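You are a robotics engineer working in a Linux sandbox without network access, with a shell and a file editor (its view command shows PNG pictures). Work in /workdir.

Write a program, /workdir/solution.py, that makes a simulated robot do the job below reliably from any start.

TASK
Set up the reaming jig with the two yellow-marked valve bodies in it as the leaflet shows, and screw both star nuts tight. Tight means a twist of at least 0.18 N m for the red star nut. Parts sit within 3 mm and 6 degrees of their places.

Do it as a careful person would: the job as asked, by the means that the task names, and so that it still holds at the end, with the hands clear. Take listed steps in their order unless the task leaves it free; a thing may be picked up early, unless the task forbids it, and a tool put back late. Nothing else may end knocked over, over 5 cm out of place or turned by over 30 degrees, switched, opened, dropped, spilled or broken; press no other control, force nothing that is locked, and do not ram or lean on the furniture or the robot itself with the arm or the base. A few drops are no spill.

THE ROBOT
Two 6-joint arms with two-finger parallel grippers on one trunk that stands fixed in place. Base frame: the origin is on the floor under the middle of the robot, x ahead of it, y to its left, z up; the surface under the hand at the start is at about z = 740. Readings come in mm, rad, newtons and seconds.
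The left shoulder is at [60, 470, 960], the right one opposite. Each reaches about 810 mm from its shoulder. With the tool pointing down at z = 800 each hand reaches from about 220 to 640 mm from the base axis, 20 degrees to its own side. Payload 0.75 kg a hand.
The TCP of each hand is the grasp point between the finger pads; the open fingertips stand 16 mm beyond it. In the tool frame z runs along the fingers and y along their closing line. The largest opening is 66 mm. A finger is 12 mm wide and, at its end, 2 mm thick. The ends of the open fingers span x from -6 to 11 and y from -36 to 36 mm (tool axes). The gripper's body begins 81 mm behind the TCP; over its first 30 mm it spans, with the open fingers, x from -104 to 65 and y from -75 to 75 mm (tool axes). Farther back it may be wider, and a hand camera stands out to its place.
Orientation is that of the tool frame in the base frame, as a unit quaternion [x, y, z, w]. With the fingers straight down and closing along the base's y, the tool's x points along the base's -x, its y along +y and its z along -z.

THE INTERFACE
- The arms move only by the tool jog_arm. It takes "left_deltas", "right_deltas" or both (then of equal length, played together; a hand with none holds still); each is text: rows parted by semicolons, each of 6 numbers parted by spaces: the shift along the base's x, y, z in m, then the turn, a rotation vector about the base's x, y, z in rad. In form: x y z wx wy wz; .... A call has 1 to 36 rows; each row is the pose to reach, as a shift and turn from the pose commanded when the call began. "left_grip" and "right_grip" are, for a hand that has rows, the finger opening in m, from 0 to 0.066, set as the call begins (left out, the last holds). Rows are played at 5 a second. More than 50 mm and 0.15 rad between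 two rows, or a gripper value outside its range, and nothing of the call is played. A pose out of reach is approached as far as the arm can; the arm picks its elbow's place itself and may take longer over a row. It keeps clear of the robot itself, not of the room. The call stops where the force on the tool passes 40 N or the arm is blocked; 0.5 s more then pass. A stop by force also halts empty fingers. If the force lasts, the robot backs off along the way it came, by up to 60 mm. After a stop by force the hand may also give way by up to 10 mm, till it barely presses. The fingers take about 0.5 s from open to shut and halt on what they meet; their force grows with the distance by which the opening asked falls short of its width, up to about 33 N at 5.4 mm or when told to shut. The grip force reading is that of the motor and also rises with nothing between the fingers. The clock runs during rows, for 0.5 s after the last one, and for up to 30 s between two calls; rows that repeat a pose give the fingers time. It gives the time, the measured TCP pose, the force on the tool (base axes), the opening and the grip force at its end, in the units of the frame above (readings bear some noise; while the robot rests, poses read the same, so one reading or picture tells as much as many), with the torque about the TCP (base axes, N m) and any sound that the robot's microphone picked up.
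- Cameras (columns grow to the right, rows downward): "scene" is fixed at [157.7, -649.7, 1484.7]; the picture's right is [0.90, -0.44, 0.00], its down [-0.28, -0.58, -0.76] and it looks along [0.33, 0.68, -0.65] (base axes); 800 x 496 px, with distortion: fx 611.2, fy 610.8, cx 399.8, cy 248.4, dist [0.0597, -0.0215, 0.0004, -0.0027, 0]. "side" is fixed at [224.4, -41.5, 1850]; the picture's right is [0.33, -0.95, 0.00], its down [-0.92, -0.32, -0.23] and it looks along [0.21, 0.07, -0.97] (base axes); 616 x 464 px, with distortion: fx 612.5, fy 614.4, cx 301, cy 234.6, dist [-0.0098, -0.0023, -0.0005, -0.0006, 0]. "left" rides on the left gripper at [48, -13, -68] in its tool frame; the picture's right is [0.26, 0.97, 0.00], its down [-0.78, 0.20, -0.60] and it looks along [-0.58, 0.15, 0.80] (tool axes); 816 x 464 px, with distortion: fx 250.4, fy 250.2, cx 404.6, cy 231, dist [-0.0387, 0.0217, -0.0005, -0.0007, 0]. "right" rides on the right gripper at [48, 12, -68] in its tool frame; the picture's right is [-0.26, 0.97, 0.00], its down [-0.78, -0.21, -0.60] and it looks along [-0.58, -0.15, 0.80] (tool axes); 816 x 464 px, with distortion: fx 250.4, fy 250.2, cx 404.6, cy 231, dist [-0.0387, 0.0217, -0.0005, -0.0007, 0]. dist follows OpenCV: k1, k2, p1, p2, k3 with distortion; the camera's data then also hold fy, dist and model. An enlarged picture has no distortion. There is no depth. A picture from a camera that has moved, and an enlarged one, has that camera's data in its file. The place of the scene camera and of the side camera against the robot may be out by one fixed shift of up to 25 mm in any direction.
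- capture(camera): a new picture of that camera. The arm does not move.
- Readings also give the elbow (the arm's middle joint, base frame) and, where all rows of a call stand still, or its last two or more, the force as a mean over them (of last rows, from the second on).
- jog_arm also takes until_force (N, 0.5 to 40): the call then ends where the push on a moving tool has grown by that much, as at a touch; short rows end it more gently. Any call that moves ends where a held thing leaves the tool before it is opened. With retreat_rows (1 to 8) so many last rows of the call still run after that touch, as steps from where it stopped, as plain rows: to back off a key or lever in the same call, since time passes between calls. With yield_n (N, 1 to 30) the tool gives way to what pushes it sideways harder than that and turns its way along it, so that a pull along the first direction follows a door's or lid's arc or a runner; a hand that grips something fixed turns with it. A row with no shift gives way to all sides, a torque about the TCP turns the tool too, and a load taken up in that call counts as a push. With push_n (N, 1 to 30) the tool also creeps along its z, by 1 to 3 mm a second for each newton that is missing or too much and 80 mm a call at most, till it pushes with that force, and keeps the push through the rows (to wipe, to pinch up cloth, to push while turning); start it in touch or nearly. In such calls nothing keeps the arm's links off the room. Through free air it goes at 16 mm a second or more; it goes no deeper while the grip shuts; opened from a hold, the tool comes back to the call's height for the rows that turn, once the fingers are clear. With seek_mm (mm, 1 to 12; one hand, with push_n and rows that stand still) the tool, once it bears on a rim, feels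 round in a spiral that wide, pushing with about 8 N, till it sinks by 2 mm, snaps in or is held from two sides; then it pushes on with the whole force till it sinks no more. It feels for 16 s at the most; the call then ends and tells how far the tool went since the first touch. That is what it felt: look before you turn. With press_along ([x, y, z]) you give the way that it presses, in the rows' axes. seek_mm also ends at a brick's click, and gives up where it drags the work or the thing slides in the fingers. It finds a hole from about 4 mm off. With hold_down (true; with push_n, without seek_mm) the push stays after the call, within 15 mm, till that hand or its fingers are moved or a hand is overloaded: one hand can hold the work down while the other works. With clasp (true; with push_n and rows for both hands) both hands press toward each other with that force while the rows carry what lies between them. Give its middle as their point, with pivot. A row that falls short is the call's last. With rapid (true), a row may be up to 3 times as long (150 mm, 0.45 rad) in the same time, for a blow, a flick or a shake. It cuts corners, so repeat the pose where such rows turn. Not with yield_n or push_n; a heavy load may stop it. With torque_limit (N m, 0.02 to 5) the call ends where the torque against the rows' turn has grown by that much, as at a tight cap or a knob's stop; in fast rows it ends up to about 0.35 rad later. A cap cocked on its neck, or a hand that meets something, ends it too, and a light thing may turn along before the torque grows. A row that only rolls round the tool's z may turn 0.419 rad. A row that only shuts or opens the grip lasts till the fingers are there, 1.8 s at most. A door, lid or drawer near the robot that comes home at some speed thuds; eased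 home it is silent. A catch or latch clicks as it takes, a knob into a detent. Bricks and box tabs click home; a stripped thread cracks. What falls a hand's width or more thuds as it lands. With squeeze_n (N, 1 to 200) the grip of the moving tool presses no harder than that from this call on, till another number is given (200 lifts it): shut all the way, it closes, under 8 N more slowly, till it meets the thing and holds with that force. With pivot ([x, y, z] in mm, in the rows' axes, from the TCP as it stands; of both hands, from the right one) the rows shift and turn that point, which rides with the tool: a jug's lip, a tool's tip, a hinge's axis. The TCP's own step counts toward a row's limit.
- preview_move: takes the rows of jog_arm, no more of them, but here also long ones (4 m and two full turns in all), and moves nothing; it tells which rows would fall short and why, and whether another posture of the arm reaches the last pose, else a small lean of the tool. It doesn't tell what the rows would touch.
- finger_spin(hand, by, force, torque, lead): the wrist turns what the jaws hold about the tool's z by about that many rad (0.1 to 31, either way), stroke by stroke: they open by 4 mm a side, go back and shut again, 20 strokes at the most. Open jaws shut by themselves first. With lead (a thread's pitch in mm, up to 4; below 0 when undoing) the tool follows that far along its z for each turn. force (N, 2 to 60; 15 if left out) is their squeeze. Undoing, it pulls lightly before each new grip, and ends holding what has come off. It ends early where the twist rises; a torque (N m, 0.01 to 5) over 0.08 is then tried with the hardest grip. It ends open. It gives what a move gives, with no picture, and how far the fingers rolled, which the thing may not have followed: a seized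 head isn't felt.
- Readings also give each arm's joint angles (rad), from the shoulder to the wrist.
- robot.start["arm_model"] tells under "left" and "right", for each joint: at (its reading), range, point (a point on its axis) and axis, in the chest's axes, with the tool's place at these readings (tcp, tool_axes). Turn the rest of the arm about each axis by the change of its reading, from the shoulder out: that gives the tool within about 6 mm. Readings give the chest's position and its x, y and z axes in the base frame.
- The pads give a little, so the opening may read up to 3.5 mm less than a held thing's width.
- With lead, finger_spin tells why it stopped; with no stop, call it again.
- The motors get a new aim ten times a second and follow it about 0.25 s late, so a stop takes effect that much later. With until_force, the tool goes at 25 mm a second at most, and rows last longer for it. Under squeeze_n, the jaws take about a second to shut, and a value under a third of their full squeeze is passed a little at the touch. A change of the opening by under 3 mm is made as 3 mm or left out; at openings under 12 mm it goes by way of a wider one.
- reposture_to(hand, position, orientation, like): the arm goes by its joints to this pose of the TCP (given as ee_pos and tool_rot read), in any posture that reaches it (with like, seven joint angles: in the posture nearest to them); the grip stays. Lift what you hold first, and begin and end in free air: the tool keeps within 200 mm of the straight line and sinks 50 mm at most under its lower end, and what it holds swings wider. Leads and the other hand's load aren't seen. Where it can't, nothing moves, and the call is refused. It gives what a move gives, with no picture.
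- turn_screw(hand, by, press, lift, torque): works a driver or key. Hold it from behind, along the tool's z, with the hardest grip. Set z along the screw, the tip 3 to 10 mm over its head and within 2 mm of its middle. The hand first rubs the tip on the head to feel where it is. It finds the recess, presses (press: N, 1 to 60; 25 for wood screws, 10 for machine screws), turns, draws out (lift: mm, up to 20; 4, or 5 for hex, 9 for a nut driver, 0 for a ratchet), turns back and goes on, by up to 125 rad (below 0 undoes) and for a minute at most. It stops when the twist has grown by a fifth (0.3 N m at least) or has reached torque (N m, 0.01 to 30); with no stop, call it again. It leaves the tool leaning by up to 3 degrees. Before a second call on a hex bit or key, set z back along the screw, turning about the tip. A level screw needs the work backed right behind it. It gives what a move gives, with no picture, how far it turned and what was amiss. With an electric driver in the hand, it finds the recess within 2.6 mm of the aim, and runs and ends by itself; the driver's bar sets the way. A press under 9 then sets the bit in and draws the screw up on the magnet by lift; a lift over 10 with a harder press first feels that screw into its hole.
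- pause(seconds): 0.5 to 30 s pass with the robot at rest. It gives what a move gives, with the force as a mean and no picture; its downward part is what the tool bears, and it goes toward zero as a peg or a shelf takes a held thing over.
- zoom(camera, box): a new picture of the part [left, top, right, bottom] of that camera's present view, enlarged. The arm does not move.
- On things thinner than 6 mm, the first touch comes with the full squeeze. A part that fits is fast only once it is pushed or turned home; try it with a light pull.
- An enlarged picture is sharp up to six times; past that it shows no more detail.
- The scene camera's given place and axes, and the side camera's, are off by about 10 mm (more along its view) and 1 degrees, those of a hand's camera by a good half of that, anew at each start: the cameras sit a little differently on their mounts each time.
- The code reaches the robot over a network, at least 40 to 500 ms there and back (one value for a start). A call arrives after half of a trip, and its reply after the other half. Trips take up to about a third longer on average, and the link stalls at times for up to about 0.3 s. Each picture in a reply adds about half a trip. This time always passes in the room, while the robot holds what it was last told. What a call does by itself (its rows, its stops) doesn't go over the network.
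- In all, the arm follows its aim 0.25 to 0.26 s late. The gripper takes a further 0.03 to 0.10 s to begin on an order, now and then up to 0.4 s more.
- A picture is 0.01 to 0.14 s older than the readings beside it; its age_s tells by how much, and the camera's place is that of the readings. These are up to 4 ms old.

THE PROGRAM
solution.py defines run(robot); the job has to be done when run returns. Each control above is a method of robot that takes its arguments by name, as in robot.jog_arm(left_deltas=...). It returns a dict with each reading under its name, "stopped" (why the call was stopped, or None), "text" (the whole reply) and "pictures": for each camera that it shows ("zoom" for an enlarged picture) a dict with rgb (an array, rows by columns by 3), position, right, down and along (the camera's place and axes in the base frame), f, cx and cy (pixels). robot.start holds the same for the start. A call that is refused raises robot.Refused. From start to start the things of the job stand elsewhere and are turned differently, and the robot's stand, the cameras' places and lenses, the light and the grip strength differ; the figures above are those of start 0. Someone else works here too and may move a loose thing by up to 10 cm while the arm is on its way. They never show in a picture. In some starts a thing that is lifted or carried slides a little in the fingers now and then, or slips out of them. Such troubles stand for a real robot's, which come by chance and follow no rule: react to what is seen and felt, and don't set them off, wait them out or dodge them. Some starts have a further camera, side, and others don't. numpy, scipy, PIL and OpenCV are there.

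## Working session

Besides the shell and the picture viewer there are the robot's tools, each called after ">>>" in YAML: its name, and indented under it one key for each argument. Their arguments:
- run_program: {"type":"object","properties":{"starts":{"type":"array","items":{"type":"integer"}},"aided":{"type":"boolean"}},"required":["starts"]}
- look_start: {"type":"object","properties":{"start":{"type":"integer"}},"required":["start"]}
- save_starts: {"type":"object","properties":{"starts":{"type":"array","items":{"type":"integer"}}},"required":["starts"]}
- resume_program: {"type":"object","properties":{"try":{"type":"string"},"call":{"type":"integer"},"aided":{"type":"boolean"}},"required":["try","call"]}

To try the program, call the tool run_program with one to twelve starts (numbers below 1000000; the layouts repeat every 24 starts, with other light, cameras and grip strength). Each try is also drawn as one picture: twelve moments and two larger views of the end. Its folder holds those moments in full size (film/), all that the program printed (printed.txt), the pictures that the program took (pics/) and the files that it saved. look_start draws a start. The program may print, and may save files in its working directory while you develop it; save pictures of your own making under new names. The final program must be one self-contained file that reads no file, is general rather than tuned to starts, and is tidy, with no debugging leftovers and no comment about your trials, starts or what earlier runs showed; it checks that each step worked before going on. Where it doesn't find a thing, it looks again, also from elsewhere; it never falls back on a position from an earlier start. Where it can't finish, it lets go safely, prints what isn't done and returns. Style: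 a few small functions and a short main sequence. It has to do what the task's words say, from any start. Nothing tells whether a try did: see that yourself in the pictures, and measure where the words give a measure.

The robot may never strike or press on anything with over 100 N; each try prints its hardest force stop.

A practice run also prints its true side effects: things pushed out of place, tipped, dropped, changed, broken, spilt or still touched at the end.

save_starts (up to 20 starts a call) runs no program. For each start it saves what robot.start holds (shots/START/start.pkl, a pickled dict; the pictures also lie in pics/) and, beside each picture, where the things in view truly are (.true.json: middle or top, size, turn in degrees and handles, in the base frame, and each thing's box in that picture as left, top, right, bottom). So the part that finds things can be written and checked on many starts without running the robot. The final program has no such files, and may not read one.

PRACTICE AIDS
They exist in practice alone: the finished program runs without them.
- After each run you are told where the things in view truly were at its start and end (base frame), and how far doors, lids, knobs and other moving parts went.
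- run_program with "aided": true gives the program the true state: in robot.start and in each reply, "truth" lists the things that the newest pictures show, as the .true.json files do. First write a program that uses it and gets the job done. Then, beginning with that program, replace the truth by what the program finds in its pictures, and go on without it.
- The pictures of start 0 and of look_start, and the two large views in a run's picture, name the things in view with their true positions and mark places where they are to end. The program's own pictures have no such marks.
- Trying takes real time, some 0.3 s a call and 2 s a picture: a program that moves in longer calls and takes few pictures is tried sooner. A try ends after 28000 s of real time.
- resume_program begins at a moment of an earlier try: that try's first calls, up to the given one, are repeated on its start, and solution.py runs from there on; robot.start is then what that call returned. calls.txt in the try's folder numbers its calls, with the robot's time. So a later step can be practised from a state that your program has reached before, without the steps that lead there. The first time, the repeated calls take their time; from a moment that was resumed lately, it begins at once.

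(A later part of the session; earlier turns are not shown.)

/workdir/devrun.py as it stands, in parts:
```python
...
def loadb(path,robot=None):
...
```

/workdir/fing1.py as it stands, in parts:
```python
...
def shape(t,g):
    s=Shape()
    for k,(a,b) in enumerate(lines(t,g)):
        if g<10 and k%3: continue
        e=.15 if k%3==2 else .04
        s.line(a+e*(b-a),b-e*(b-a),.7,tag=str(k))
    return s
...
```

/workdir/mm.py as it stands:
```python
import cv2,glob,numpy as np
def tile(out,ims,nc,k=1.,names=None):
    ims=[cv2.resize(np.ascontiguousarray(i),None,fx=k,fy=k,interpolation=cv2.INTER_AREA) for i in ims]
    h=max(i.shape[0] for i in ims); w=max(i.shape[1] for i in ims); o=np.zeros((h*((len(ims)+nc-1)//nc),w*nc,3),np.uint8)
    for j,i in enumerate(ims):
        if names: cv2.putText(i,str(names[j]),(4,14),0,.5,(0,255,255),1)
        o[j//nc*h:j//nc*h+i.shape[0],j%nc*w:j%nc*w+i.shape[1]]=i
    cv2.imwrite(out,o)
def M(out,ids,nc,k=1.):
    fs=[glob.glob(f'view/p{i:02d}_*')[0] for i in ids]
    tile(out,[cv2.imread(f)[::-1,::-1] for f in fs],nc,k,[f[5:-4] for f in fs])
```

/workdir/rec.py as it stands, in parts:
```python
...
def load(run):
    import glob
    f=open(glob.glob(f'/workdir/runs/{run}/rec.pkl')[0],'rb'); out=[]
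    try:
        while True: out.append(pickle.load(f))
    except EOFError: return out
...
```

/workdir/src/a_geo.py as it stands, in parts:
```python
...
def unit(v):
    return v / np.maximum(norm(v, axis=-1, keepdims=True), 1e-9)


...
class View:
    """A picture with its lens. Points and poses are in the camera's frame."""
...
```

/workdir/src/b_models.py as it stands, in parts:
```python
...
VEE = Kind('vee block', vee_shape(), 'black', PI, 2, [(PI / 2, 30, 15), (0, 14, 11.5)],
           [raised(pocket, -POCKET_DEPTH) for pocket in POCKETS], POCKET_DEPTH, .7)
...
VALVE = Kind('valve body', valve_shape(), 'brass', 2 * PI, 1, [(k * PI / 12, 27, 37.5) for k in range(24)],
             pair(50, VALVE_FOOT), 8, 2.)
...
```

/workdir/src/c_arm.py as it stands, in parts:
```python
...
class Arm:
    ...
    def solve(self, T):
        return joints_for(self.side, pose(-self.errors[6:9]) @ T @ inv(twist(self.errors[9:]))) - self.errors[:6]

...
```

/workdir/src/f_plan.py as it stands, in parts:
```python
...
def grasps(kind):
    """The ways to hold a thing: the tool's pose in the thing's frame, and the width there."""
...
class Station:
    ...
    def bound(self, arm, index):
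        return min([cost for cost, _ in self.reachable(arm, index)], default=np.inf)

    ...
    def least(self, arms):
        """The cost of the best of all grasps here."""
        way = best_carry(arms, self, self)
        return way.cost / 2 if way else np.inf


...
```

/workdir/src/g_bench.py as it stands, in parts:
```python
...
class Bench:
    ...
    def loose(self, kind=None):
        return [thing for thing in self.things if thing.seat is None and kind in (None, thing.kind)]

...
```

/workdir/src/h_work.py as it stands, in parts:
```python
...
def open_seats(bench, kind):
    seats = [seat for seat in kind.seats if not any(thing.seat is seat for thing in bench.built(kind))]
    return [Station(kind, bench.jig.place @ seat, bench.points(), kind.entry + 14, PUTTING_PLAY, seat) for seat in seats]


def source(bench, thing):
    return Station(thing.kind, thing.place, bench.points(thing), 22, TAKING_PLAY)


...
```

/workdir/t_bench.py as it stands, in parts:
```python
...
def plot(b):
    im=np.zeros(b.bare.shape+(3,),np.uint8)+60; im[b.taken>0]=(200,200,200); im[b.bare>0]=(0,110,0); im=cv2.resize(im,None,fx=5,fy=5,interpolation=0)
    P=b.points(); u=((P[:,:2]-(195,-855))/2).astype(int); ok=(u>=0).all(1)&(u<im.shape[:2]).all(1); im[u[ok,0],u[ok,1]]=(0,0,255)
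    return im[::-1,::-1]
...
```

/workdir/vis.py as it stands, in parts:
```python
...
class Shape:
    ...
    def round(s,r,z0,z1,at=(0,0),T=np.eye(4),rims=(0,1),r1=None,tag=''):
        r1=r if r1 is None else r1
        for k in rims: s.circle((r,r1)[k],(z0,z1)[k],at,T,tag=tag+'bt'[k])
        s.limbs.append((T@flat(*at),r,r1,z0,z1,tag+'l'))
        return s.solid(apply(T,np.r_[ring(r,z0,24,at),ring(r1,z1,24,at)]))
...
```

```bash
cd /workdir; cat src/h_work.py; cat rec.py lg.py tl.py t8.py t6.py
```

```text
from g_bench import *  #dev


# ---------------------------------------------------------------- taking and putting

TAKING_PLAY, PUTTING_PLAY = 14., 6.
AIMS = np.r_[np.zeros((2, 3)), ring(1.5, 0, 4), ring(2.8, 0, 6)]


def locate(bench, arm, thing):
    """Looks at a loose thing from close by, and fails if it is not where it was."""
    before = thing.place
    view = bench.look(arm)
    if thing not in bench.things:
        raise Trouble(f'the {thing.kind.name} has gone')
    place, share = refine(view, thing.kind, thing.place, bench.others(view, thing), 2.)
    log('  locate', before, place, share)  #dev
    dev.snap(view, bench, 'locate', [Thing(thing.kind, place)], thing)  #dev
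    if share < .45:
        bench.things.remove(thing)
        raise Trouble(f'the {thing.kind.name} does not show')
    thing.place, thing.doubt = thing.kind.turned(place, before), norm(apply(inv(camera(view)), thing.middle))
    moved = untwist(inv(before) @ thing.place)
    if norm(moved[:3]) > 10 or norm(moved[3:]) > 12 * DEG:
        raise Trouble(f'the {thing.kind.name} lies otherwise')


def take(bench, arm, thing, width, tool, rise):
    grasp = inv(thing.place) @ tool
    hover = apply(thing.place, thing.kind.corners)[:, 2].max() + 14 - apply(tool, PAD)[2]
    outlook, points, wide = raised(tool, hover) @ pose((0, 0, -15)), bench.points(), min(66., width + 30)
    while room(arm, raised(outlook, -8), wide, points) < 5 and outlook[2, 3] < 1000:
        outlook = raised(outlook, 10)
    bench.travel(arm, outlook, wide)
    locate(bench, arm, thing)
    tool = thing.place @ grasp
    if room(arm, tool, width + TAKING_PLAY, bench.points(thing)) < -1:
        raise Trouble(f'something is in the way of the {thing.kind.name}')
    arm.slide(raised(tool, hover - 5), opening=width + TAKING_PLAY)
    arm.settle(raised(tool, hover - 5), 2., 4.)
    if norm(arm.miss(tool)[:2]) > 5:
        raise Trouble('the hand does not come to its place')
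    arm.slide(raised(tool, 1))
    arm.settle(tool, 1.2, 1.2, tries=3)
    arm.grip(0)
    log('  gripped', arm.gap, width, arm.miss(tool))  #dev
    if not width - 5 < arm.gap < width + 3:
        arm.grip(width + TAKING_PLAY)
        arm.slide(raised(tool, hover))
        raise Trouble(f'the {thing.kind.name} is not between the fingers')
    bench.things.remove(thing)
    arm.held, arm.grasp = thing, inv(arm.tool()) @ thing.place
    arm.grasp[1, 3] = inv(grasp)[1, 3]
    arm.slide(raised(tool, rise))


def best_fit(view, kind, T, prior, moves, others):
    """Fits a thing from its expected pose and, if that does not convince, from other starts."""
    def fitted(start, reaches):
        share, fit = fit_thing(view, kind, T, prior, reaches, others, start)
        moved = untwist(inv(T) @ fit)
        return share - .02 * math.sqrt(moved @ inv(prior) @ moved), fit
    fits = [fitted(T, (3, 2)), fitted(T, (7, 4, 2))]
    if max(score for score, _ in fits) < .72:
        fits += [fitted(T @ move, (10, 5, 2)) for move in moves]
    return max(fits, key=lambda fit: fit[0])


def check_grasp(view):
    """Sees how the thing lies in the fingers."""
    arm = view.arm
    pads = inv(arm.grasp) @ pose(PAD)
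    prior = adjoint(pads) @ spread(2.5, .7, 2.5, .02, .06, .03) @ adjoint(pads).T
    slips = [pads @ twist([x, 0, z, 0, pitch, 0]) @ inv(pads) for x, z, pitch in product((-4, 0, 4), (-4, 0, 4), (-.15, 0, .15))]
    share, T = best_fit(view, arm.held.kind, inv(arm.mount) @ arm.grasp, prior, slips, in_view(view, []))
    d = untwist(pose(-PAD) @ arm.mount @ T @ inv(arm.grasp) @ pose(PAD)); log('  in hand', share, d[:3], np.degrees(d[3:]), arm.gap)  #dev
    if share < .35:
        raise Trouble(f'the {arm.held.kind.name} does not show in the fingers')
    arm.grasp = arm.mount @ T


def lower(arm, place, entry):
    """Lowers the held thing in light steps till it sinks no more. Gives how far above its place it stays."""
    tool, foot = place @ inv(arm.grasp), apply(arm.grasp, (0, 0, arm.held.kind.corners[:, 2].min()))
    stalls = 0
    trace = []  #dev
    for _ in range(30):
        miss = arm.miss(tool, foot)
        height, inside = -miss[2], -miss[2] < entry - 2.5
        trace.append(miss)  #dev
        if height < 0 or stalls > (1 if not entry else 4 if inside else 2):
            break
        if height > entry + 4.5 or (entry and height > entry + 1 and norm(miss[:2]) > .9 and not stalls):
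            level = max(min(entry + 3, height), height - 7)
        else:
            level = max(height - (6 if height < entry - 6 and not stalls else 3.2 + stalls / 2), -3)
        shift = (ring(1.2, 0, 3)[stalls % 3] * (stalls > 0) - miss * (.6, .6, 0)) * inside
        arm.slide(pose(shift) @ raised(tool, level), touching=level < entry + 1 or stalls > 0)
        stalls = stalls + 1 if level < height - 2 and height + arm.miss(tool, foot)[2] < .6 else 0
    log('  lower', *trace)  #dev
    return height


def let_go(bench, arm):
    """Opens the fingers where the thing stands, and lifts them off it."""
    thing, tool = arm.held, arm.tool()
    thing.place = tool @ arm.grasp
    bench.things.append(thing)
    arm.held = None
    arm.grip(arm.gap + 2 + PUTTING_PLAY)
    top = apply(thing.place, thing.kind.corners)[:, 2].max()
    arm.slide(raised(tool, top + 16 - apply(tool, PAD)[2]))
    return thing


def put(bench, arm, place, tool, entry):
    """Carries the held thing to a place and lets it in, aiming anew where it stays on a rim."""
    kind = arm.held.kind
    place = kind.turned(place, tool @ arm.grasp, kind.choice)
    bench.travel(arm, raised(place @ inv(arm.grasp), entry + 14))
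    for offset in AIMS:
        view = bench.look(arm)
        check_grasp(view)
        dev.snap(view, bench, 'above')  #dev
        seen = view.jig @ inv(bench.jig.place) @ place if view.jig is not None and entry else place
        if not entry and kind.shape.distance(apply(inv(place), bench.points())) < 5:
            raise Trouble('the place is not free')
        if lower(arm, pose(offset) @ seen, entry) < max(entry - 2.8, 3):
            return
        arm.slide(raised(place @ inv(arm.grasp), entry + 8), touching=True)
    raise Trouble(f'the {kind.name} does not go in')


def seen_in_seat(bench, arm, thing):
    """Looks at a thing in the jig. Gives the share of its edges found, its pose, and the pose that it should have."""
    kind, view = thing.kind, bench.look(arm)
    eye = camera(view) if view.jig is None else bench.jig.place @ inv(view.jig) @ camera(view)
    place = kind.turned(raised(bench.jig.place @ thing.seat, -thing.sunk), thing.place, kind.choice)
    middle = adjoint(pose(kind.middle))
    prior = middle @ spread(3, 3, 4, *[1.5 / kind.radius] * 3) @ middle.T
    moves = [inv(place) @ thing.place] + [pose((x, y, min(kind.entry, 7))) for x, y in product((-3, 0, 3), repeat=2)]
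    share, T = best_fit(view, kind, inv(eye) @ place, prior, moves, bench.others(view, thing))
    log('  seat', share, apply(inv(place) @ eye @ T, kind.middle) - kind.middle, np.degrees(tilt(place, eye @ T)))  #dev
    dev.snap(view, bench, 'seat', [Thing(kind, camera(view) @ T)], thing)  #dev
    return share, eye @ T, place


def check_seat(bench, arm, thing):
    """Looks, twice if need be, whether a thing sits in its seat; if not, it counts as loose where it is."""
    for rise in (0, 25):
        if rise:
            arm.slide(raised(arm.tool(), rise) @ pose((12, 0, 0)))
        share, seen, place = seen_in_seat(bench, arm, thing)
        off = apply(seen, thing.kind.middle) - apply(place, thing.kind.middle)
        if share > .4 and norm(off) < 3 and tilt(seen, place) < 5.5 * DEG:
            thing.place = place
            return
    thing.place, thing.seat = seen, None
    if share < .4:
        bench.things.remove(thing)
    raise Trouble(f'the {thing.kind.name} is not in its seat')


# ---------------------------------------------------------------- the star nuts

STEP, TWIST, WIDE = 10 * DEG, .33, 46.


def stroke_range(arm, place, grasp, points):
    """The longest stretch of yaws over which a hand can go round a nut's axis, from its clockwise end."""
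    tools = [place @ spin(0, 0, k * STEP) @ grasp for k in range(36)]
    qs = [arm.solve(tool) for tool in tools]
    fine = [arm.allows(q, -.1) and np.abs(q - last).max() < .45 and arm.off_trunk(tool) and room(arm, tool, WIDE, points, 8) > 6
            for tool, q, last in zip(tools, qs, np.roll(qs, 1, 0))]
    length, first = max(((fine * 2 + [False]).index(False, k) - k, k) for k in range(36))
    return first * STEP, (first + min(length - 1, 22)) * STEP


def plan_strokes(bench, nut):
    """The arm, the grasp and the stretch of yaws that suit a nut best."""
    place, points, plans = bench.jig.place @ nut.seat, bench.points(nut), []
    points = points[norm(points[:, :2] - place[:2, 3], axis=1) < 280]
    for arm, (grasp, _) in product(bench.arms, grasps(NUT)[:15]):
        low, high = stroke_range(arm, raised(place, -THREAD), grasp, points)
        plans.append(((high - low) * grasp[2, 2] ** 2, arm, grasp, low, high))
    merit, *plan = max(plans, key=lambda plan: plan[0])
    if merit <= 0:
        raise Trouble('no hand can turn the star nut')
    return plan


def swing(arm, place, grasp, start, end, sink=0.):
    """Takes the hand round a nut's axis."""
    shares = np.linspace(0, 1, math.ceil(abs(end - start) / .12) + 1)
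    arm.follow([arm.solve(raised(place, -sink * t) @ spin(0, 0, start + t * (end - start)) @ grasp) for t in shares], touching=True)


def stroke(arm, nut, place, grasp, start, end, feel):
    """Grips a nut and turns it clockwise, feeling for the twist near the end of its way. Gives the last twist."""
    tool = raised(place, -min(nut.sunk, THREAD)) @ spin(0, 0, start) @ grasp
    arm.slide(tool)
    arm.settle(tool, 1., 1., tries=3)
    arm.grip(0)
    if not 28 < arm.gap < 37:
        raise Trouble('the star nut is not between the fingers')
    yaw, felt = start, 0.
    while yaw > end + .01 and felt < TWIST:
        by = min(yaw - end, 1.5 * STEP if feel and nut.sunk > THREAD - 1 else 2 * PI)
        swing(arm, raised(place, -min(nut.sunk, THREAD) - 1.5), grasp, yaw, yaw - by, PITCH * by / (2 * PI))
        yaw, nut.sunk = yaw - by, nut.sunk + PITCH * by / (2 * PI)
        felt = -arm.tool()[:3, 2] @ arm.reply[arm.name + '_wrist_torque']
    log('  stroke', nut.sunk, inv(place) @ arm.tool() @ inv(grasp), felt, arm.gap)  #dev
    arm.grip(WIDE)
    swing(arm, raised(place, -min(nut.sunk, THREAD)), grasp, yaw, start)
    return felt


def screw(bench, nut, tight):
    """Screws a nut down to its washer, or on until the twist shows twice that it is tight."""
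    recover(bench)
    arm, grasp, low, high = plan_strokes(bench, nut)
    log('NOTE screw', arm.name, np.degrees(tilt(grasp, DOWN)), np.degrees(high - low), nut.sunk)  #dev
    bench.travel(arm, raised(bench.jig.place @ nut.seat, 22) @ spin(0, 0, high) @ grasp, WIDE)
    view = bench.look(arm)
    place = (bench.jig.place if view.jig is None else view.jig) @ nut.seat
    depth, stops = THREAD + (3 if tight else -.2), 0
    while nut.sunk < depth - .01 and stops < 2:
        end = max(low, high - (depth - nut.sunk) / PITCH * 2 * PI)
        stops = stops + 1 if stroke(arm, nut, place, grasp, high, end, tight) > TWIST else 0
    log('NOTE sunk', nut.sunk, stops)  #dev
    arm.slide(raised(arm.tool(), 24))
    share, seen, place = seen_in_seat(bench, arm, nut)
    nut.place, high = place, seen[2, 3] - place[2, 3]
    if share > .4 and high > 3:
        nut.sunk = max(0., nut.sunk - high)
        raise Trouble('the star nut has not come down')
    if share < .4 or (tight and stops < 2):
        raise Trouble('the star nut is not tight')


# ---------------------------------------------------------------- the job

def resting_places(bench, thing):
    """Free places on the mat where one grasp can be changed for another."""
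    kind = thing.kind
    busy = np.ones(bench.bare.shape, np.uint8) * (bench.bare > 0)
    index = ((bench.points(thing)[:, :2] - bench.cells[0, 0, :2]) / 10).round().astype(int)
    busy[tuple(index.clip(0, np.array(busy.shape) - 1).T)] = 0
    space = 10 * cv2.distanceTransform(busy, cv2.DIST_L2, 5) - min(kind.radius, 60)
    places = []
    for centre in ((300, 0), (380, 0), (330, 150), (330, -150)):
        cost = norm(bench.cells[..., :2] - centre, axis=2) + 4 * np.maximum(45 - space, 0) + 1e4 * (space < 18)
        x, y, _ = bench.cells[np.unravel_index(cost.argmin(), cost.shape)]
        places += [flat(x, y, TABLE, yaw) for yaw in np.arange(0, 2 * PI / kind.turns - .01, PI / 4)]
    return places


def open_seats(bench, kind):
    seats = [seat for seat in kind.seats if not any(thing.seat is seat for thing in bench.built(kind))]
    return [Station(kind, bench.jig.place @ seat, bench.points(), kind.entry + 14, PUTTING_PLAY, seat) for seat in seats]


def source(bench, thing):
    return Station(thing.kind, thing.place, bench.points(thing), 22, TAKING_PLAY)


def by_stop(bench, thing, target, limit):
    """A move to a stop from which a thing gets to its seat at less than the given cost, or None."""
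    kind, points, start, best = thing.kind, bench.points(thing), source(bench, thing), None
    floor = target.least(bench.arms)
    if start.least(bench.arms) + floor + .5 > limit:
        return None
    seats = [seat.place for seat in open_seats(bench, kind) if seat.seat is not target.seat]
    for place in seats if kind is PILLAR else resting_places(bench, thing):
        stop = Station(kind, place, points, 28, TAKING_PLAY)
        first = best_carry(bench.arms, start, stop, limit - floor)
        second = first and best_carry(bench.arms, stop, target, limit - first.cost)
        if second:
            best, limit = (thing, stop, first), first.cost + second.cost
    return best


def next_move(bench, kind):
    """The thing to move next, the station that it goes to, and how. The hardest seat comes first."""
    targets = open_seats(bench, kind)
    sources = {thing: source(bench, thing) for thing in sorted(bench.loose(kind), key=lambda thing: thing.doubt)[:len(targets)]}
    if not sources:
        raise Trouble(f'no {kind.name} was found')

    def cost(move):
        return move[2].cost if move[2] else np.inf

    direct = max((min(((thing, target, best_carry(bench.arms, start, target)) for thing, start in sources.items()), key=cost)
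                  for target in targets), key=cost)
    relayed = (by_stop(bench, thing, direct[1], cost(direct) - 2.5) for thing in sources)
    move = next(filter(None, relayed), direct)
    if not move[2]:
        raise Trouble(f'no way to bring a {kind.name} to its seat')
    return move


def barred(bench, thing):
    """Whether the parts that go in before a thing would make it much harder to take."""
    kinds = STEPS[:STEPS.index(thing.kind) + 1]
    parts = [apply(bench.jig.place @ seat, kind.shape.skin()) for kind in kinds for seat in kind.seats]
    later = Station(thing.kind, thing.place, np.concatenate([bench.points(thing)] + parts), 22, TAKING_PLAY)
    return later.least(bench.arms) > 4 and later.least(bench.arms) > source(bench, thing).least(bench.arms) + 2


def set_down(bench, arm):
    """Puts the held thing on a free place."""
    kind, points = arm.held.kind, bench.points()
    if kind is PILLAR:
        places = [rack.place @ hole for rack in bench.loose(RACK) for hole in RACK_HOLES] + [bench.jig.place @ seat for seat in kind.seats]
        places = [place for place in places if all(norm(place[:2, 3] - other.place[:2, 3]) > 15 for other in bench.things if other.kind is kind)]
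    else:
        places = [place @ spin(0, 0, 2 * PI * k / kind.turns) for place in resting_places(bench, arm.held) for k in range(kind.turns)]
    if kind is PILLAR:
        places = [place @ spin(0, 0, PI * k / 6) for place in places for k in range(12)]
    for place in sorted(places, key=lambda place: strain(arm, place @ inv(arm.grasp), 28)):
        tool = place @ inv(arm.grasp)
        if strain(arm, tool, 28) < np.inf and room(arm, tool, arm.gap + PUTTING_PLAY, points) > 2:
            put(bench, arm, place, tool, kind.entry * (kind is PILLAR))
            return let_go(bench, arm)
    raise Trouble(f'no place for the {kind.name}')


def recover(bench):
    """After a failed move: frees the hands and lifts them."""
    for arm in bench.arms:
        if arm.held and (arm.gap < 5 or 'left the tool' in str(arm.reply['stopped'])):
            log('NOTE lost', arm.tool() @ arm.grasp)  #dev
            bench.last, arm.held = arm.tool()[:3, 3], None
        if arm.held:
            arm.slide(raised(arm.tool(), 10), touching=True)
            set_down(bench, arm)


def carry(bench, thing, target, way):
    """Takes a thing to a station."""
    log('MOVE', thing.kind.name, thing.place, 'relay' if target.seat is None else target.seat[:2, 3], target.place, way.arm.name, way.width, way.cost, way.take, way.put)  #dev
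    bench.last = thing.middle
    take(bench, way.arm, thing, way.width, way.take, 22)
    put(bench, way.arm, target.place, way.put, thing.kind.entry if target.seat is not None or thing.kind is PILLAR else 0)
    let_go(bench, way.arm)
    if target.seat is not None:
        thing.seat = target.seat
        check_seat(bench, way.arm, thing)


def build(bench, kind):
    """Brings all things of a kind into the jig."""
    for _ in range(3 * len(kind.seats)):
        dev.save(bench)  #dev
        recover(bench)
        if len(bench.built(kind)) == len(kind.seats):
            return
        bench.search(kind, bench.last)
        carry(bench, *next_move(bench, kind))
    raise Trouble(f'a {kind.name} is not in the jig')


def fetch_early(bench):
    """Brings things out from behind the jig while they can still be reached over it."""
    for thing in [thing for thing in bench.loose() if thing.kind in STEPS[2:] and barred(bench, thing)]:
        recover(bench)
        move = thing in bench.things and by_stop(bench, thing, open_seats(bench, thing.kind)[0], np.inf)
        if move:
            carry(bench, *move)


def insist(tries, step, *arguments):
    """Repeats a step till it works."""
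    for left in reversed(range(tries)):
        try:
            return step(*arguments)
        except Trouble as trouble:
            log('TROUBLE', trouble)  #dev
            if not left:
                raise


def withdraw(bench):
    """Sets down what the hands hold and takes them clear."""
    with suppress(Trouble):
        insist(3, recover, bench)
    for arm in bench.arms if bench.jig else ():
        with suppress(Trouble):
            insist(3, bench.travel_alone, arm, arm.parking)


def job(bench):
    bench.survey()
    for kind in STEPS:
        insist(6 + 2 * len(kind.seats), build, bench, kind)
        if kind is VEE:
            insist(4, fetch_early, bench)
    # One nut screwed home alone would tip the bridge, so both are run down before either is tightened.
    first, second = bench.built(NUT)
    for nut, tight in ((first, False), (second, True), (first, True)):
        dev.save(bench)  #dev
        insist(3, screw, bench, nut, tight)


def run(robot):
    bench = Bench(robot)
    try:
        job(bench)
    except Trouble as trouble:
        missing = [kind.name for kind in STEPS if len(bench.built(kind)) < len(kind.seats)]
        print(f'Not done: {trouble}. Still to go in: {", ".join(missing) or "nothing"}; the star nuts are not both tight.')
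    withdraw(bench)
import pickle,cv2,time,numpy as np
def pack(r):
    r=dict(r)
    if 'pictures' in r: r['pictures']={k:{**p,'rgb':cv2.imencode('.png',p['rgb'],[cv2.IMWRITE_PNG_COMPRESSION,1])[1]} for k,p in r['pictures'].items()}
    return r
def unpack(r):
    r=dict(r)
    if 'pictures' in r: r['pictures']={k:{**p,'rgb':cv2.imdecode(p['rgb'],1)} for k,p in r['pictures'].items()}
    return r
class Recorder:
    def __init__(s,robot):
        s.robot=robot; s.start=robot.start; s.Refused=robot.Refused; s.f=open('rec.pkl','wb'); s.n=0; s.t=0; s.truth=None
        pickle.dump(('start',{},pack(robot.start)),s.f)
    def __getattr__(s,name):
        def call(**k):
            r=getattr(s.robot,name)(**k); s.n+=1; s.t=r.get('t',s.t); s.truth=r.get('truth',s.truth); pickle.dump((name,k,pack(r)),s.f); s.f.flush(); return r
        return call
def load(run):
    import glob
    f=open(glob.glob(f'/workdir/runs/{run}/rec.pkl')[0],'rb'); out=[]
    try:
        while True: out.append(pickle.load(f))
    except EOFError: return out
class End(BaseException): pass
class Replay:
    class Refused(Exception): pass
    def __init__(s,run): s.log=load(run); s.start=unpack(s.log[0][2]); s.n=0; s.t=0; s.truth=None
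    def __getattr__(s,name):
        def call(**k):
            if s.n+1>=len(s.log): raise End()
            if s.log[s.n+1][0]!=name:
                if name!='capture': return unpack(next(l[2] for l in s.log[s.n::-1] if 't' in l[2]))
                while s.log[s.n+1][0]!=name: s.n+=1
            s.n+=1; r=unpack(s.log[s.n][2]); s.t=r.get('t',s.t); s.truth=r.get('truth',s.truth); return r
        return call
import sys,glob,re
# lg.py run [from [to]] : compact log; only moves with something odd unless a range is given
run=sys.argv[1]; a=int(sys.argv[2]) if len(sys.argv)>2 else 0; b=int(sys.argv[3]) if len(sys.argv)>3 else 1e9; full=len(sys.argv)>2
for d in sorted(glob.glob('/workdir/runs/%s*'%run)):
    lines=['']; 
    for l in open(d+'/log.txt'):
        w=l.split()
        if not w: continue
        if not w[0].isdigit(): lines[-1]+=' !'+l.strip()[:150]; continue
        n=int(w[0])
        if not a<=n<=b or len(w)<3: continue
        k=w[2]; r=' '.join(w[3:])
        if k=='MOVE':
            m=re.search(r'(relay|\[.*?\]) <.*?> (left|right) (\d+) (\S+) .* t(\S+)>$',r); lines.append('%d %s %s %s%s c%s t%s:'%(n,{'vee':'vee','washer':'wash'}.get(w[3],w[4][:4]),m[1].replace('.0',''),m[2][0],m[3],m[4][:-1],m[5][:-2]))
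        elif k=='in': v=re.findall(r'-?[\d.]+',r); lines[-1]+=' H%s(%s,%s,p%s)'%(v[0].lstrip('0'),v[1],v[3],v[5])
        elif k=='lower': v=re.findall(r'\[(.*?)\]',r); lines[-1]+=' L%d[%s]'%(len(v),v[-1])
        elif k=='seat': lines[-1]+=' S'+r[1:]
        elif k=='NOTE' and w[3]=='screw': lines.append('%d screw %s t%s r%s'%(n,w[4][0],w[5][:-3],w[6][:-3]))
        elif k=='NOTE' and w[3] in('sunk','DONE','end'): lines[-1]+=' '+r+(' %ss'%w[1] if w[3]=='end' else '')
        elif k in('TROUBLE','gone','NOTE'): lines[-1]+=' !%d %s'%(n,r.replace('the ','')[:60] if k!='gone' else 'gone '+r[:9])
        elif k not in('cal','settle','new','locate','gripped','direct','jig','left','right','stroke'): lines[-1]+=' !'+l.strip()[:200]
    print('==',d.split('/')[-1],len(lines)-1,'moves')
    for l in lines:
        if l and (full or '!' in l or l.count(' L')>1 or l.count(' S')>1 or 'screw' in l): print(l)
import sys,glob,cv2
from mm import tile
# tl.py run nc scale crop(0/1) ids...
run,nc,k,crop=sys.argv[1],int(sys.argv[2]),float(sys.argv[3]),int(sys.argv[4])
fs=[f for i in sys.argv[5:] for f in sorted(glob.glob('/workdir/runs/%s/s%04d_*.jpg'%(run,int(i))))]
ims=[cv2.imread(f) for f in fs]
if crop: ims=[i[150:464,200:620] for i in ims]
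tile('/workdir/view/a.png',ims,nc,k,[f.split('/')[-1][1:-4] for f in fs])
from t6 import *
b=loadb('b8.pkl')
def do(thing,target,way): log(thing.kind.name,thing.place,target.place,way.arm.name,way.cost,time.time()-t); thing.place=target.place; thing.seat=target.seat
for kind in STEPS:
    while len(b.built(kind))<len(kind.seats):
        t=time.time(); do(*next_move(b,kind))
    if kind is VEE:
        for thing in [thing for thing in b.loose() if thing.kind in STEPS[2:] and barred(b, thing)]:
            log('early'); do(*by_stop(b, thing, open_seats(b, thing.kind)[0], np.inf))
for nut in b.built(NUT): t=time.time(); arm,g,lo,hi=plan_strokes(b,nut); log(arm.name,np.degrees(tilt(g,DOWN)),np.degrees(hi-lo),time.time()-t)
from devrun import *
import time
from t_see import getviews
from rec import Replay
def benchof(run,n=6):
    arms,V=getviews(run); b=Bench(Replay(run)); b.arms=list(arms.values()); dev.quiet=True
    for h,arm in arms.items():
        views=V[h]; arm.mount=find_mount(views); best,T=find_jig(views)
        if b.jig is None:
            seen = camera(best) @ T; b.jig = Thing(JIG, flat(*seen[:2, 3], TABLE + PLATE, math.atan2(seen[1, 0], seen[0, 0])))
        calibrate(best, b.jig.place, JIG.shape, in_view(best, []), (4, 2), T)
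        for view in sorted(views, key=lambda view: norm(view.q - best.q))[1:]: b.align(view, (16, 8, 4, 2))
    for v in V['left'][:n]+V['right'][:n]: b.note(v)
    return b,V
if __name__=='__main__':
  for run in ('009_start0','009_start7','009_start8'):
    b,V=benchof(run)
    print(run,b.jig.place[:2,3],[(t.kind.name[-4:],*t.place[:2,3].round()) for t in b.things if t.kind in (VALVE,BRIDGE)],len(b.things))
```

View /workdir/start0/pics/000_scene.png

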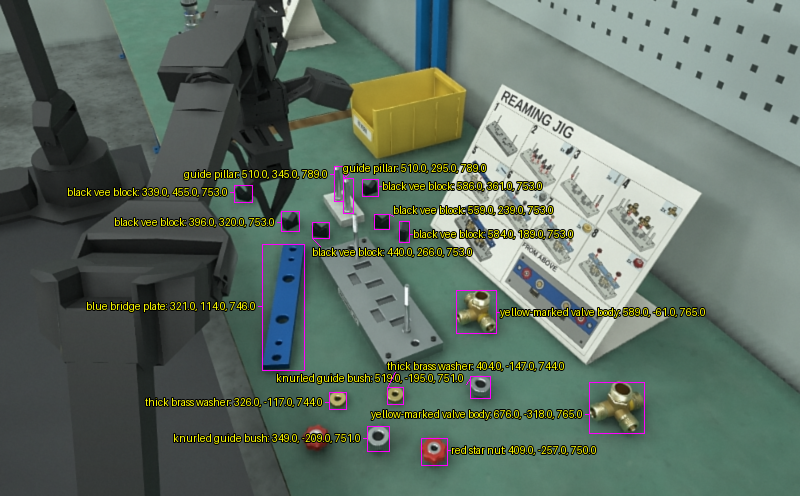

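```bash
cd /workdir; ls runs | tail -30; du -sh runs; df -h . | tail -1; ls -la --time-style=full-iso runs/022_start*/log.txt runs/021*/log.txt runs/015*/log.txt; ls runs/022_start3 | grep -v '^s0' | head -40; ls shots | head -50; cat t_bench.py; cat layouts.py
```

```text
006_start17
006_start3
006_start9
007_start0
008_start0
009_start0
009_start7
009_start8
010_start0
011_start0
011_start7
012_start0
013_start0
013_start3
013_start7
014_start0
014_start3
014_start7
015_start0
015_start7
016_start0
017_start0
018_start0
019_start0
020_start0
021_start0
022_start12
022_start3
022_start5
022_start8
2.2G	runs
/dev/vda        252G  3.9G   78G   5% /
-rw-r--r-- 1 agent agent 17581 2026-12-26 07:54:42.731612587 +0000 runs/015_start0/log.txt
-rw-r--r-- 1 agent agent 21209 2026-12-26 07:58:26.567602535 +0000 runs/015_start7/log.txt
-rw-r--r-- 1 agent agent 15420 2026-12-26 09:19:12.539384907 +0000 runs/021_start0/log.txt
-rw-r--r-- 1 agent agent 80850 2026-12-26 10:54:49.263127278 +0000 runs/022_start12/log.txt
-rw-r--r-- 1 agent agent  7893 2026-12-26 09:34:39.195343292 +0000 runs/022_start3/log.txt
-rw-r--r-- 1 agent agent  8661 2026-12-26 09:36:26.915338455 +0000 runs/022_start5/log.txt
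-rw-r--r-- 1 agent agent 12006 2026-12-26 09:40:46.279326807 +0000 runs/022_start8/log.txt
b0032.pkl
b0048.pkl
b0069.pkl
b0074.pkl
b0100.pkl
b0123.pkl
b0142.pkl
b0165.pkl
calls.txt
film
film.png
log.txt
pics
printed.txt
rec.pkl
solution.py
0
1
10
11
12
13
14
15
16
17
18
19
2
20
21
22
23
3
4
5
6
7
8
9
import sys,time,pickle; sys.path[:0]=['/workdir','/workdir/src']
from g_bench import *
from rec import *
from mm import tile
import g_bench
def plot(b):
    im=np.zeros(b.bare.shape+(3,),np.uint8)+60; im[b.taken>0]=(200,200,200); im[b.bare>0]=(0,110,0); im=cv2.resize(im,None,fx=5,fy=5,interpolation=0)
    P=b.points(); u=((P[:,:2]-(195,-855))/2).astype(int); ok=(u>=0).all(1)&(u<im.shape[:2]).all(1); im[u[ok,0],u[ok,1]]=(0,0,255)
    return im[::-1,::-1]
if __name__=='__main__':
  ims=[]
  for run in sys.argv[1:]:
    g_bench.SURVEY[:]=g_bench.SURVEY[:6]+g_bench.SURVEY[:2]
    R=Replay(run); b=Bench(R); t=time.time(); dev.quiet=True; b.survey(); print(time.time()-t,[t.kind.name[-4:] for t in b.things]); ims.append(plot(b))
  tile('view/a.png',ims,2)
import pickle,json
from vis import *
from scipy.optimize import least_squares
jig=make_jig(); plate=make_plate()
OUT={}
def ortho(v,Tc,z,res=2.,x0=150,x1=1000,y0=-700,y1=750):
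    X,Y=np.meshgrid(np.arange(x0,x1,res),np.arange(y0,y1,res),indexing='ij')
    uv=v.px(apply(inv(Tc),np.stack([X,Y,np.full(X.shape,z)],-1)))
    return cv2.remap(v.rgb,uv.astype(np.float32),None,cv2.INTER_LINEAR)
ims=[]
for i in range(24):
    S=pickle.load(open(f'shots/{i}/start.pkl','rb')); things={}
    for c in('scene','side','left','right'):
        for t in json.load(open(f'shots/{i}/pics/000_{c}.true.json'))['things']: things[(t['name'],tuple(t['centre']))]=t
    best=None; cams={}
    for c in('scene','side'):
        v=View(S['pictures'][c]); tr=[t for t in json.load(open(f'shots/{i}/pics/000_{c}.true.json'))['things'] if 'box' in t and t['size'][0]<40 and t['size'][2]<40]
        P=np.array([t['centre'] for t in tr]); U=np.array([[(t['box'][0]+t['box'][2]-1)/2,(t['box'][1]+t['box'][3]-1)/2] for t in tr])
        r=least_squares(lambda d:np.r_[(v.px(apply(inv(v.told@twist(d)),P))-U).ravel(),d[:3]/15,d[3:]/.015],np.zeros(6),loss='cauchy',x_scale=[10]*3+[.01]*3)
        Tc=v.told@twist(r.x); cams[c]=Tc
        o=ortho(v,Tc,760); g=greenness(o); m=((g<np.median(g[50:300,100:600])-35)&(o.mean(2)>70)).astype(np.float32)
        for yaw in range(-110,-69,3):
            k=np.zeros((201,201),np.float32)
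            for w,d,val in((330,130,-.7),(300,100,1)):
                C=apply(flat(0,0,0,np.radians(yaw)),rectangle(w,d,0))[:,[1,0]]/2+100; cv2.fillConvexPoly(k,C.round().astype(np.int32),val)
            sc=cv2.filter2D(m,-1,k)[100:240,230:500]; a,b=np.unravel_index(sc.argmax(),sc.shape)
            if best is None or sc.max()>best[0]: best=(sc.max(),c,v,Tc,flat(150+2*(a+100),-700+2*(b+230),760,np.radians(yaw)))
    _,c,v,Tc,TJ=best
    T,sc,H,info=fit(v,jig,inv(Tc)@TJ,[10,10,.1,.001,.001,.1],[8,4,2]); TJ=Tc@T
    yaw=np.arctan2(TJ[1,0],TJ[0,0]); TJ=flat(TJ[0,3],TJ[1,3],760,yaw)
    OUT[i]=dict(jig=TJ,things=list(things.values()),cams=cams)
    d=lambda p:'%d/%d'%(np.hypot(p[0]-60,p[1]-470),np.hypot(p[0]-60,p[1]+470))
    print(i,c,'%.2f'%sc,TJ[:2,3].round(),round(np.degrees(yaw)),'|',' '.join(d(apply(TJ,[x,10,0])) for x in(-132,-102,-77,-50,0,50,77,102,132)))
    o=ortho(View(S['pictures'][c]),Tc,740,res=3)[::-1,::-1,::-1].copy()
    for y in(470,-470):
        for r in(600,700): cv2.circle(o,(int((750-y)/3),int((1000-60)/3)),int(r/3),(0,255,255) if r==600 else (0,120,255),1)
    cv2.putText(o,str(i),(5,20),0,.7,(0,0,255),2); ims.append(o)
pickle.dump(OUT,open('layouts.pkl','wb'))
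cv2.imwrite('view/a.png',np.vstack([np.hstack(ims[j:j+4]) for j in range(0,24,4)]))
```

```bash
cd /workdir; cat > t13.py <<'EOF'
from devrun import *
import sys
from t_bench import plot
from mm import tile
L=pickle.load(open('layouts.pkl','rb'))
print(sorted({t['name'] for i in L for t in L[i]['things']}))
ims=[]
for f in ('022_start3/b0165','022_start5/b0183','022_start8/b0300'):
    b=loadb('runs/%s.pkl'%f); ims.append(plot(b))
    print(f,b.jig.place[:2,3].round())
    for t in b.loose():
        if t.kind in (VEE,VALVE):
            s=source(b,t); log(' ',t.kind.name,t.place,'least',float(s.least(b.arms)),[float(min(s.bound(a,k) for k in range(len(grasps(t.kind))))) for a in b.arms])
    for k in (VEE,VALVE):
        for s in open_seats(b,k): log('  seat',k.name,s.seat[:2,3],s.place,float(s.least(b.arms)))
tile('view/a.png',ims,2)
EOF
python t13.py
```

```text
['black vee block', 'blue bridge plate', 'guide pillar', 'knurled guide bush', 'red star nut', 'thick brass washer', 'yellow-marked valve body']
022_start3/b0165 [469.  15.]
   vee block <567.3 146.7 737.7 y142.3 t0.5> least inf [0.48420726372549555, inf]
   valve body <698.1 -149.0 739.5 y118.3 t0.2> least 1.94 [inf, 1.903539893773508]
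   valve body <463.3 -187.1 739.2 y92.0 t0.2> least 0.00 [inf, 0.0008059960107154016]
   seat vee block [-50.0 -17.0] <451.1 64.5 753.0 y-88.9 t0.0> 0.84
   seat valve body [-50.0 10.0] <478.1 65.0 773.0 y-88.9 t0.0> 0.19
   seat valve body [50.0 10.0] <480.0 -35.0 773.0 y-88.9 t0.0> 0.15
022_start5/b0183 [502. -42.]
   vee block <600.0 -69.8 738.8 y128.8 t0.5> least inf [inf, 2.1502193713715467]
   vee block <604.3 99.4 738.3 y77.0 t0.3> least inf [1.6243655011090556, inf]
   valve body <535.8 -310.8 739.7 y155.8 t0.3> least 0.00 [inf, 0.00145328386217767]
   valve body <488.9 -423.8 740.4 y-149.8 t0.2> least 0.00 [inf, 8.596478429553549e-05]
   seat vee block [23.0 10.0] <511.0 -65.7 753.0 y-1.8 t0.0> 0.83
   seat vee block [50.0 -17.0] <483.2 -91.8 753.0 y-91.8 t0.0> 0.93
   seat valve body [-50.0 10.0] <513.4 7.3 773.0 y-91.8 t0.0> 0.92
   seat valve body [50.0 10.0] <510.2 -92.7 773.0 y-91.8 t0.0> 0.26
022_start8/b0300 [556.  80.]
   valve body <739.5 -212.4 740.1 y94.9 t0.0> least 7.39 [inf, 4.2065992432866315]
   seat valve body [-50.0 10.0] <565.7 129.8 773.0 y-90.0 t0.0> 0.26
```

View /workdir/view/a.png

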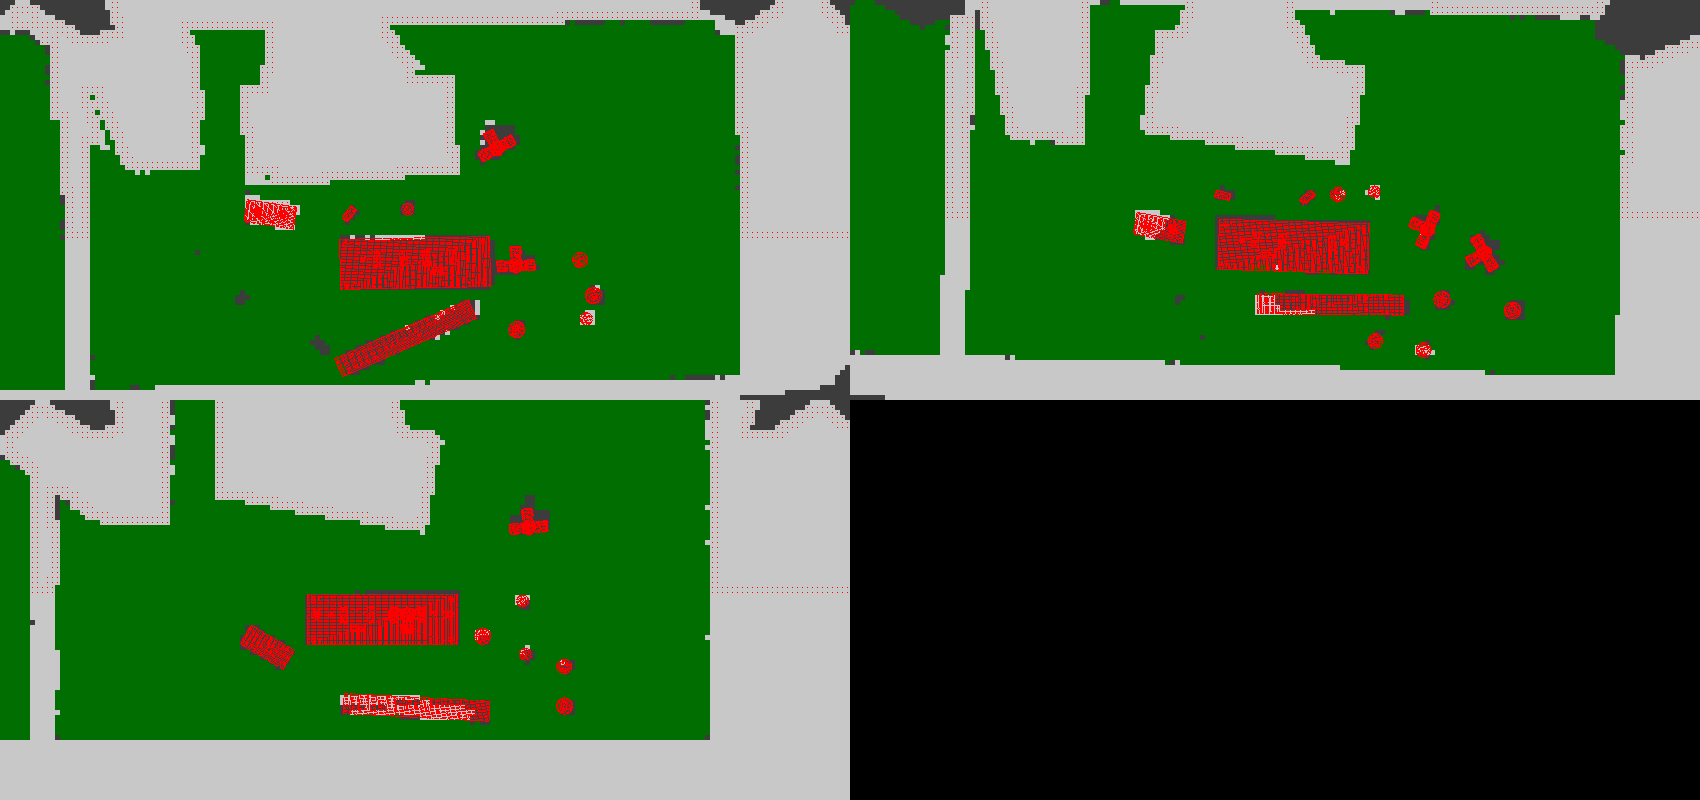

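```bash
cd /workdir; cat > t14.py <<'EOF'
from devrun import *
from mm import tile
L=pickle.load(open('layouts.pkl','rb'))
ims=[]
for i in (0,8):
    S=pickle.load(open(f'shots/{i}/start.pkl','rb'))
    for c in ('scene','side'):
        im=S['pictures'][c]['rgb'][:,:,::-1].copy(); im=cv2.copyMakeBorder(im,0,500-im.shape[0],0,800-im.shape[1],0)
        ims.append(im)
cv2.imwrite('view/a.png',np.vstack([np.hstack(ims[:2]),np.hstack(ims[2:])]))
for i in L:
    far=[]
    for t in L[i]['things']:
        p=np.array(t['centre']); d=min(np.hypot(p[0]-60,p[1]-s*470) for s in(1,-1))
        if d>625: far.append('%s %d(%d,%d)'%(t['name'].split()[-2][:4],d,p[0],p[1]))
    print(i,L[i]['jig'][:2,3].round(),len(L[i]['things']),' '.join(far))
EOF
python t14.py
```

```text
0 [460.  48.] 16 valv 634(676,-318) valv 668(589,-61)
1 [459. 101.] 16 valv 637(591,118)
2 [510.  48.] 16 vee 642(626,166) valv 718(633,37) bras 685(607,-57)
3 [461.   0.] 16 bras 682(567,13) valv 707(697,-163)
4 [511. -49.] 16 vee 679(616,-79) valv 666(723,-403) guid 631(635,210)
5 [510. -52.] 16 vee 664(606,92) vee 674(607,-75) guid 647(614,-135)
6 [511.  50.] 16 valv 627(645,-244)
7 [ 510. -150.] 16 vee 657(574,60) valv 686(724,-294) guid 641(700,-421)
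8 [559. 101.] 16 vee 697(651,100) vee 626(673,339) valv 736(657,39) valv 749(755,-189)
9 [461.  -1.] 16 valv 672(604,-74)
10 [459.  -1.] 16 vee 642(550,-55) guid 635(579,-104)
11 [459.  -1.] 16 
12 [461. -49.] 16 
13 [510.  -0.] 16 vee 659(611,107) valv 720(615,-10)
14 [561. 148.] 16 vee 633(693,449) valv 701(630,-61) guid 684(707,248)
15 [509. -21.] 16 vee 684(612,-65) vee 699(593,17) valv 628(614,-173)
16 [460. 101.] 16 vee 666(583,57) valv 659(561,-41) guid 649(646,-189)
17 [460. 101.] 16 brid 628(578,114)
18 [511. 148.] 16 bras 634(588,119)
19 [461.   1.] 16 valv 634(563,83)
20 [509. 151.] 16 vee 677(663,162) valv 715(613,-16) valv 706(656,91) star 670(633,-122)
21 [510. -53.] 16 valv 696(638,-82)
22 [510.  49.] 16 valv 671(653,-154) guid 678(601,61)
23 [510.  48.] 16 valv 685(635,-96) guid 625(621,194)
```

View /workdir/view/a.png

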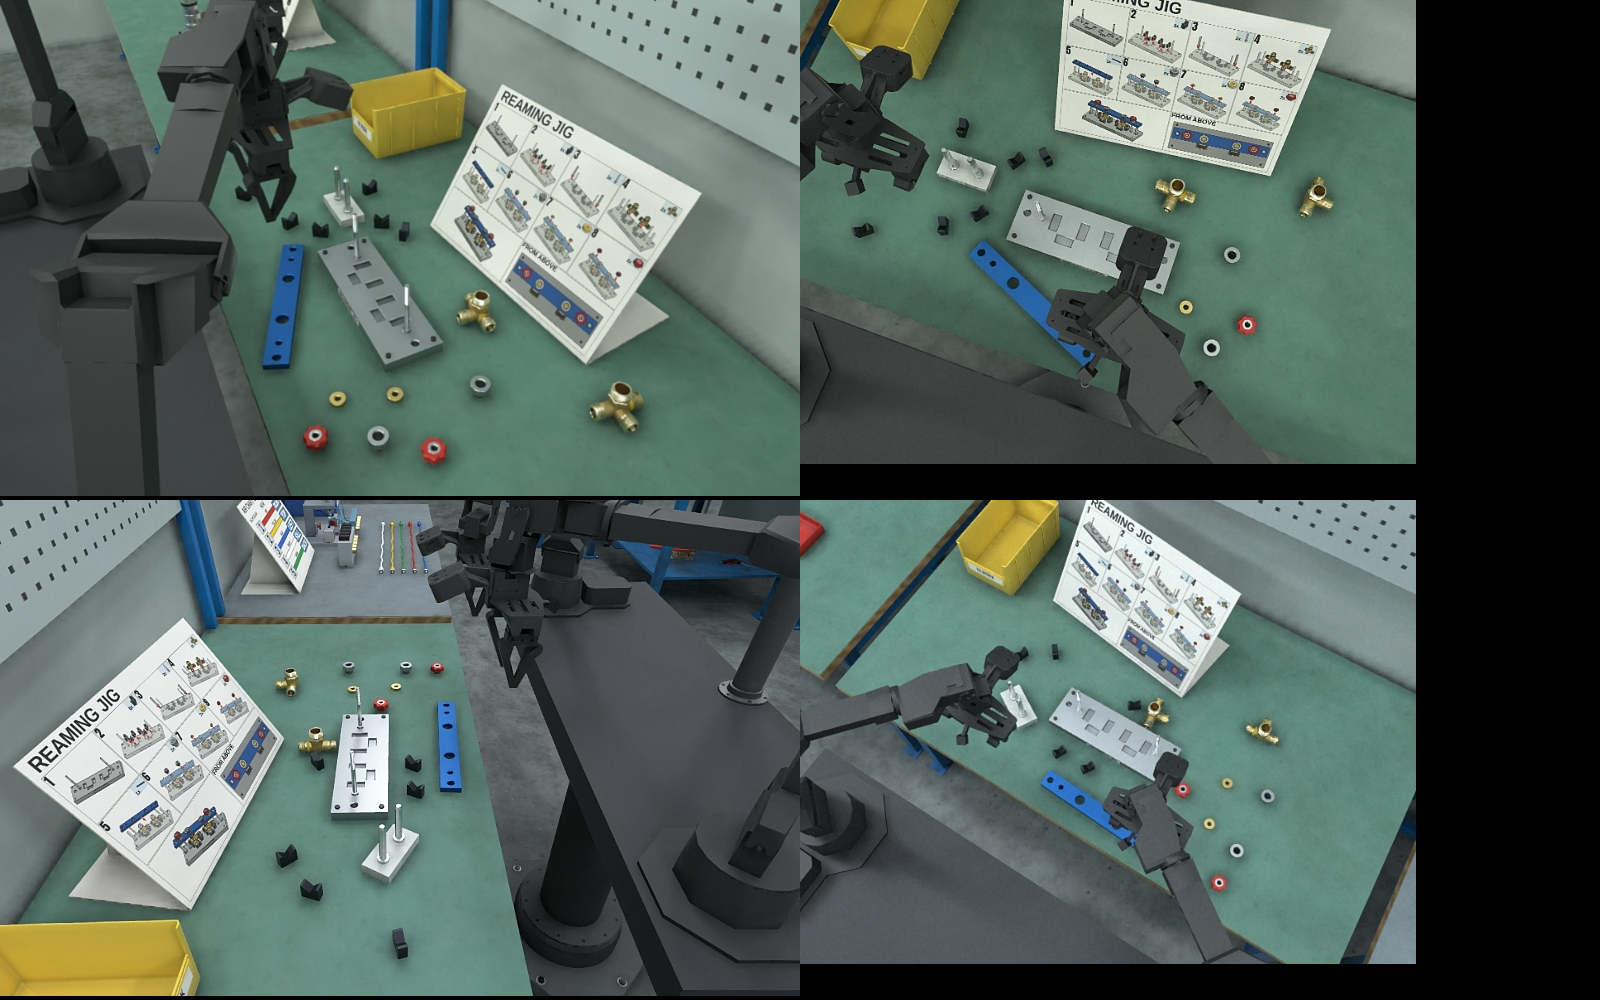

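```bash
cd /workdir; cat > t15.py <<'EOF'
from devrun import *
L=pickle.load(open('layouts.pkl','rb'))
def tri(i,a,b):
    S=pickle.load(open(f'shots/{i}/start.pkl','rb')); A=np.zeros((3,3)); B=np.zeros(3)
    for c,u in (('scene',a),('side',b)):
        T=L[i]['cams'][c]; d=unit(T[:3,:3]@View(S['pictures'][c]).ray(u)); M=np.eye(3)-np.outer(d,d); A+=M; B+=M@T[:3,3]
    return np.linalg.solve(A,B)
for i,P in ((8,[((191,409),(253,102)),((283,241),(382,196)),((184,118),(441,93))]),(0,[((431,225),(256,130)),((587,363),(471,175)),((701,193),(530,29))])):
    BL,BR,TR=[tri(i,*p) for p in P]; print(BL.round(),BR.round(),TR.round(),norm(BR-BL),norm(TR-BR),np.degrees(np.arccos(unit(TR-BR)[2])))
print(tri(0,(464,84),(176,-30)).round(),tri(8,(184,422),(157,40)).round(),tri(8,(200,473),(167,75)).round())
EOF
python t15.py
```

```text
[799. 427. 741.] [735.  16. 738.] [ 878.  -12. 1004.] 416.280356922269 303.22864248164575 28.845615700097444
[644. 190. 747.] [ 694. -224.  746.] [ 843. -204. 1002.] 416.996473384582 297.70533489718787 30.375250541128846
[812. 381. 929.] [700. 599. 971.] [701. 593. 861.]
```

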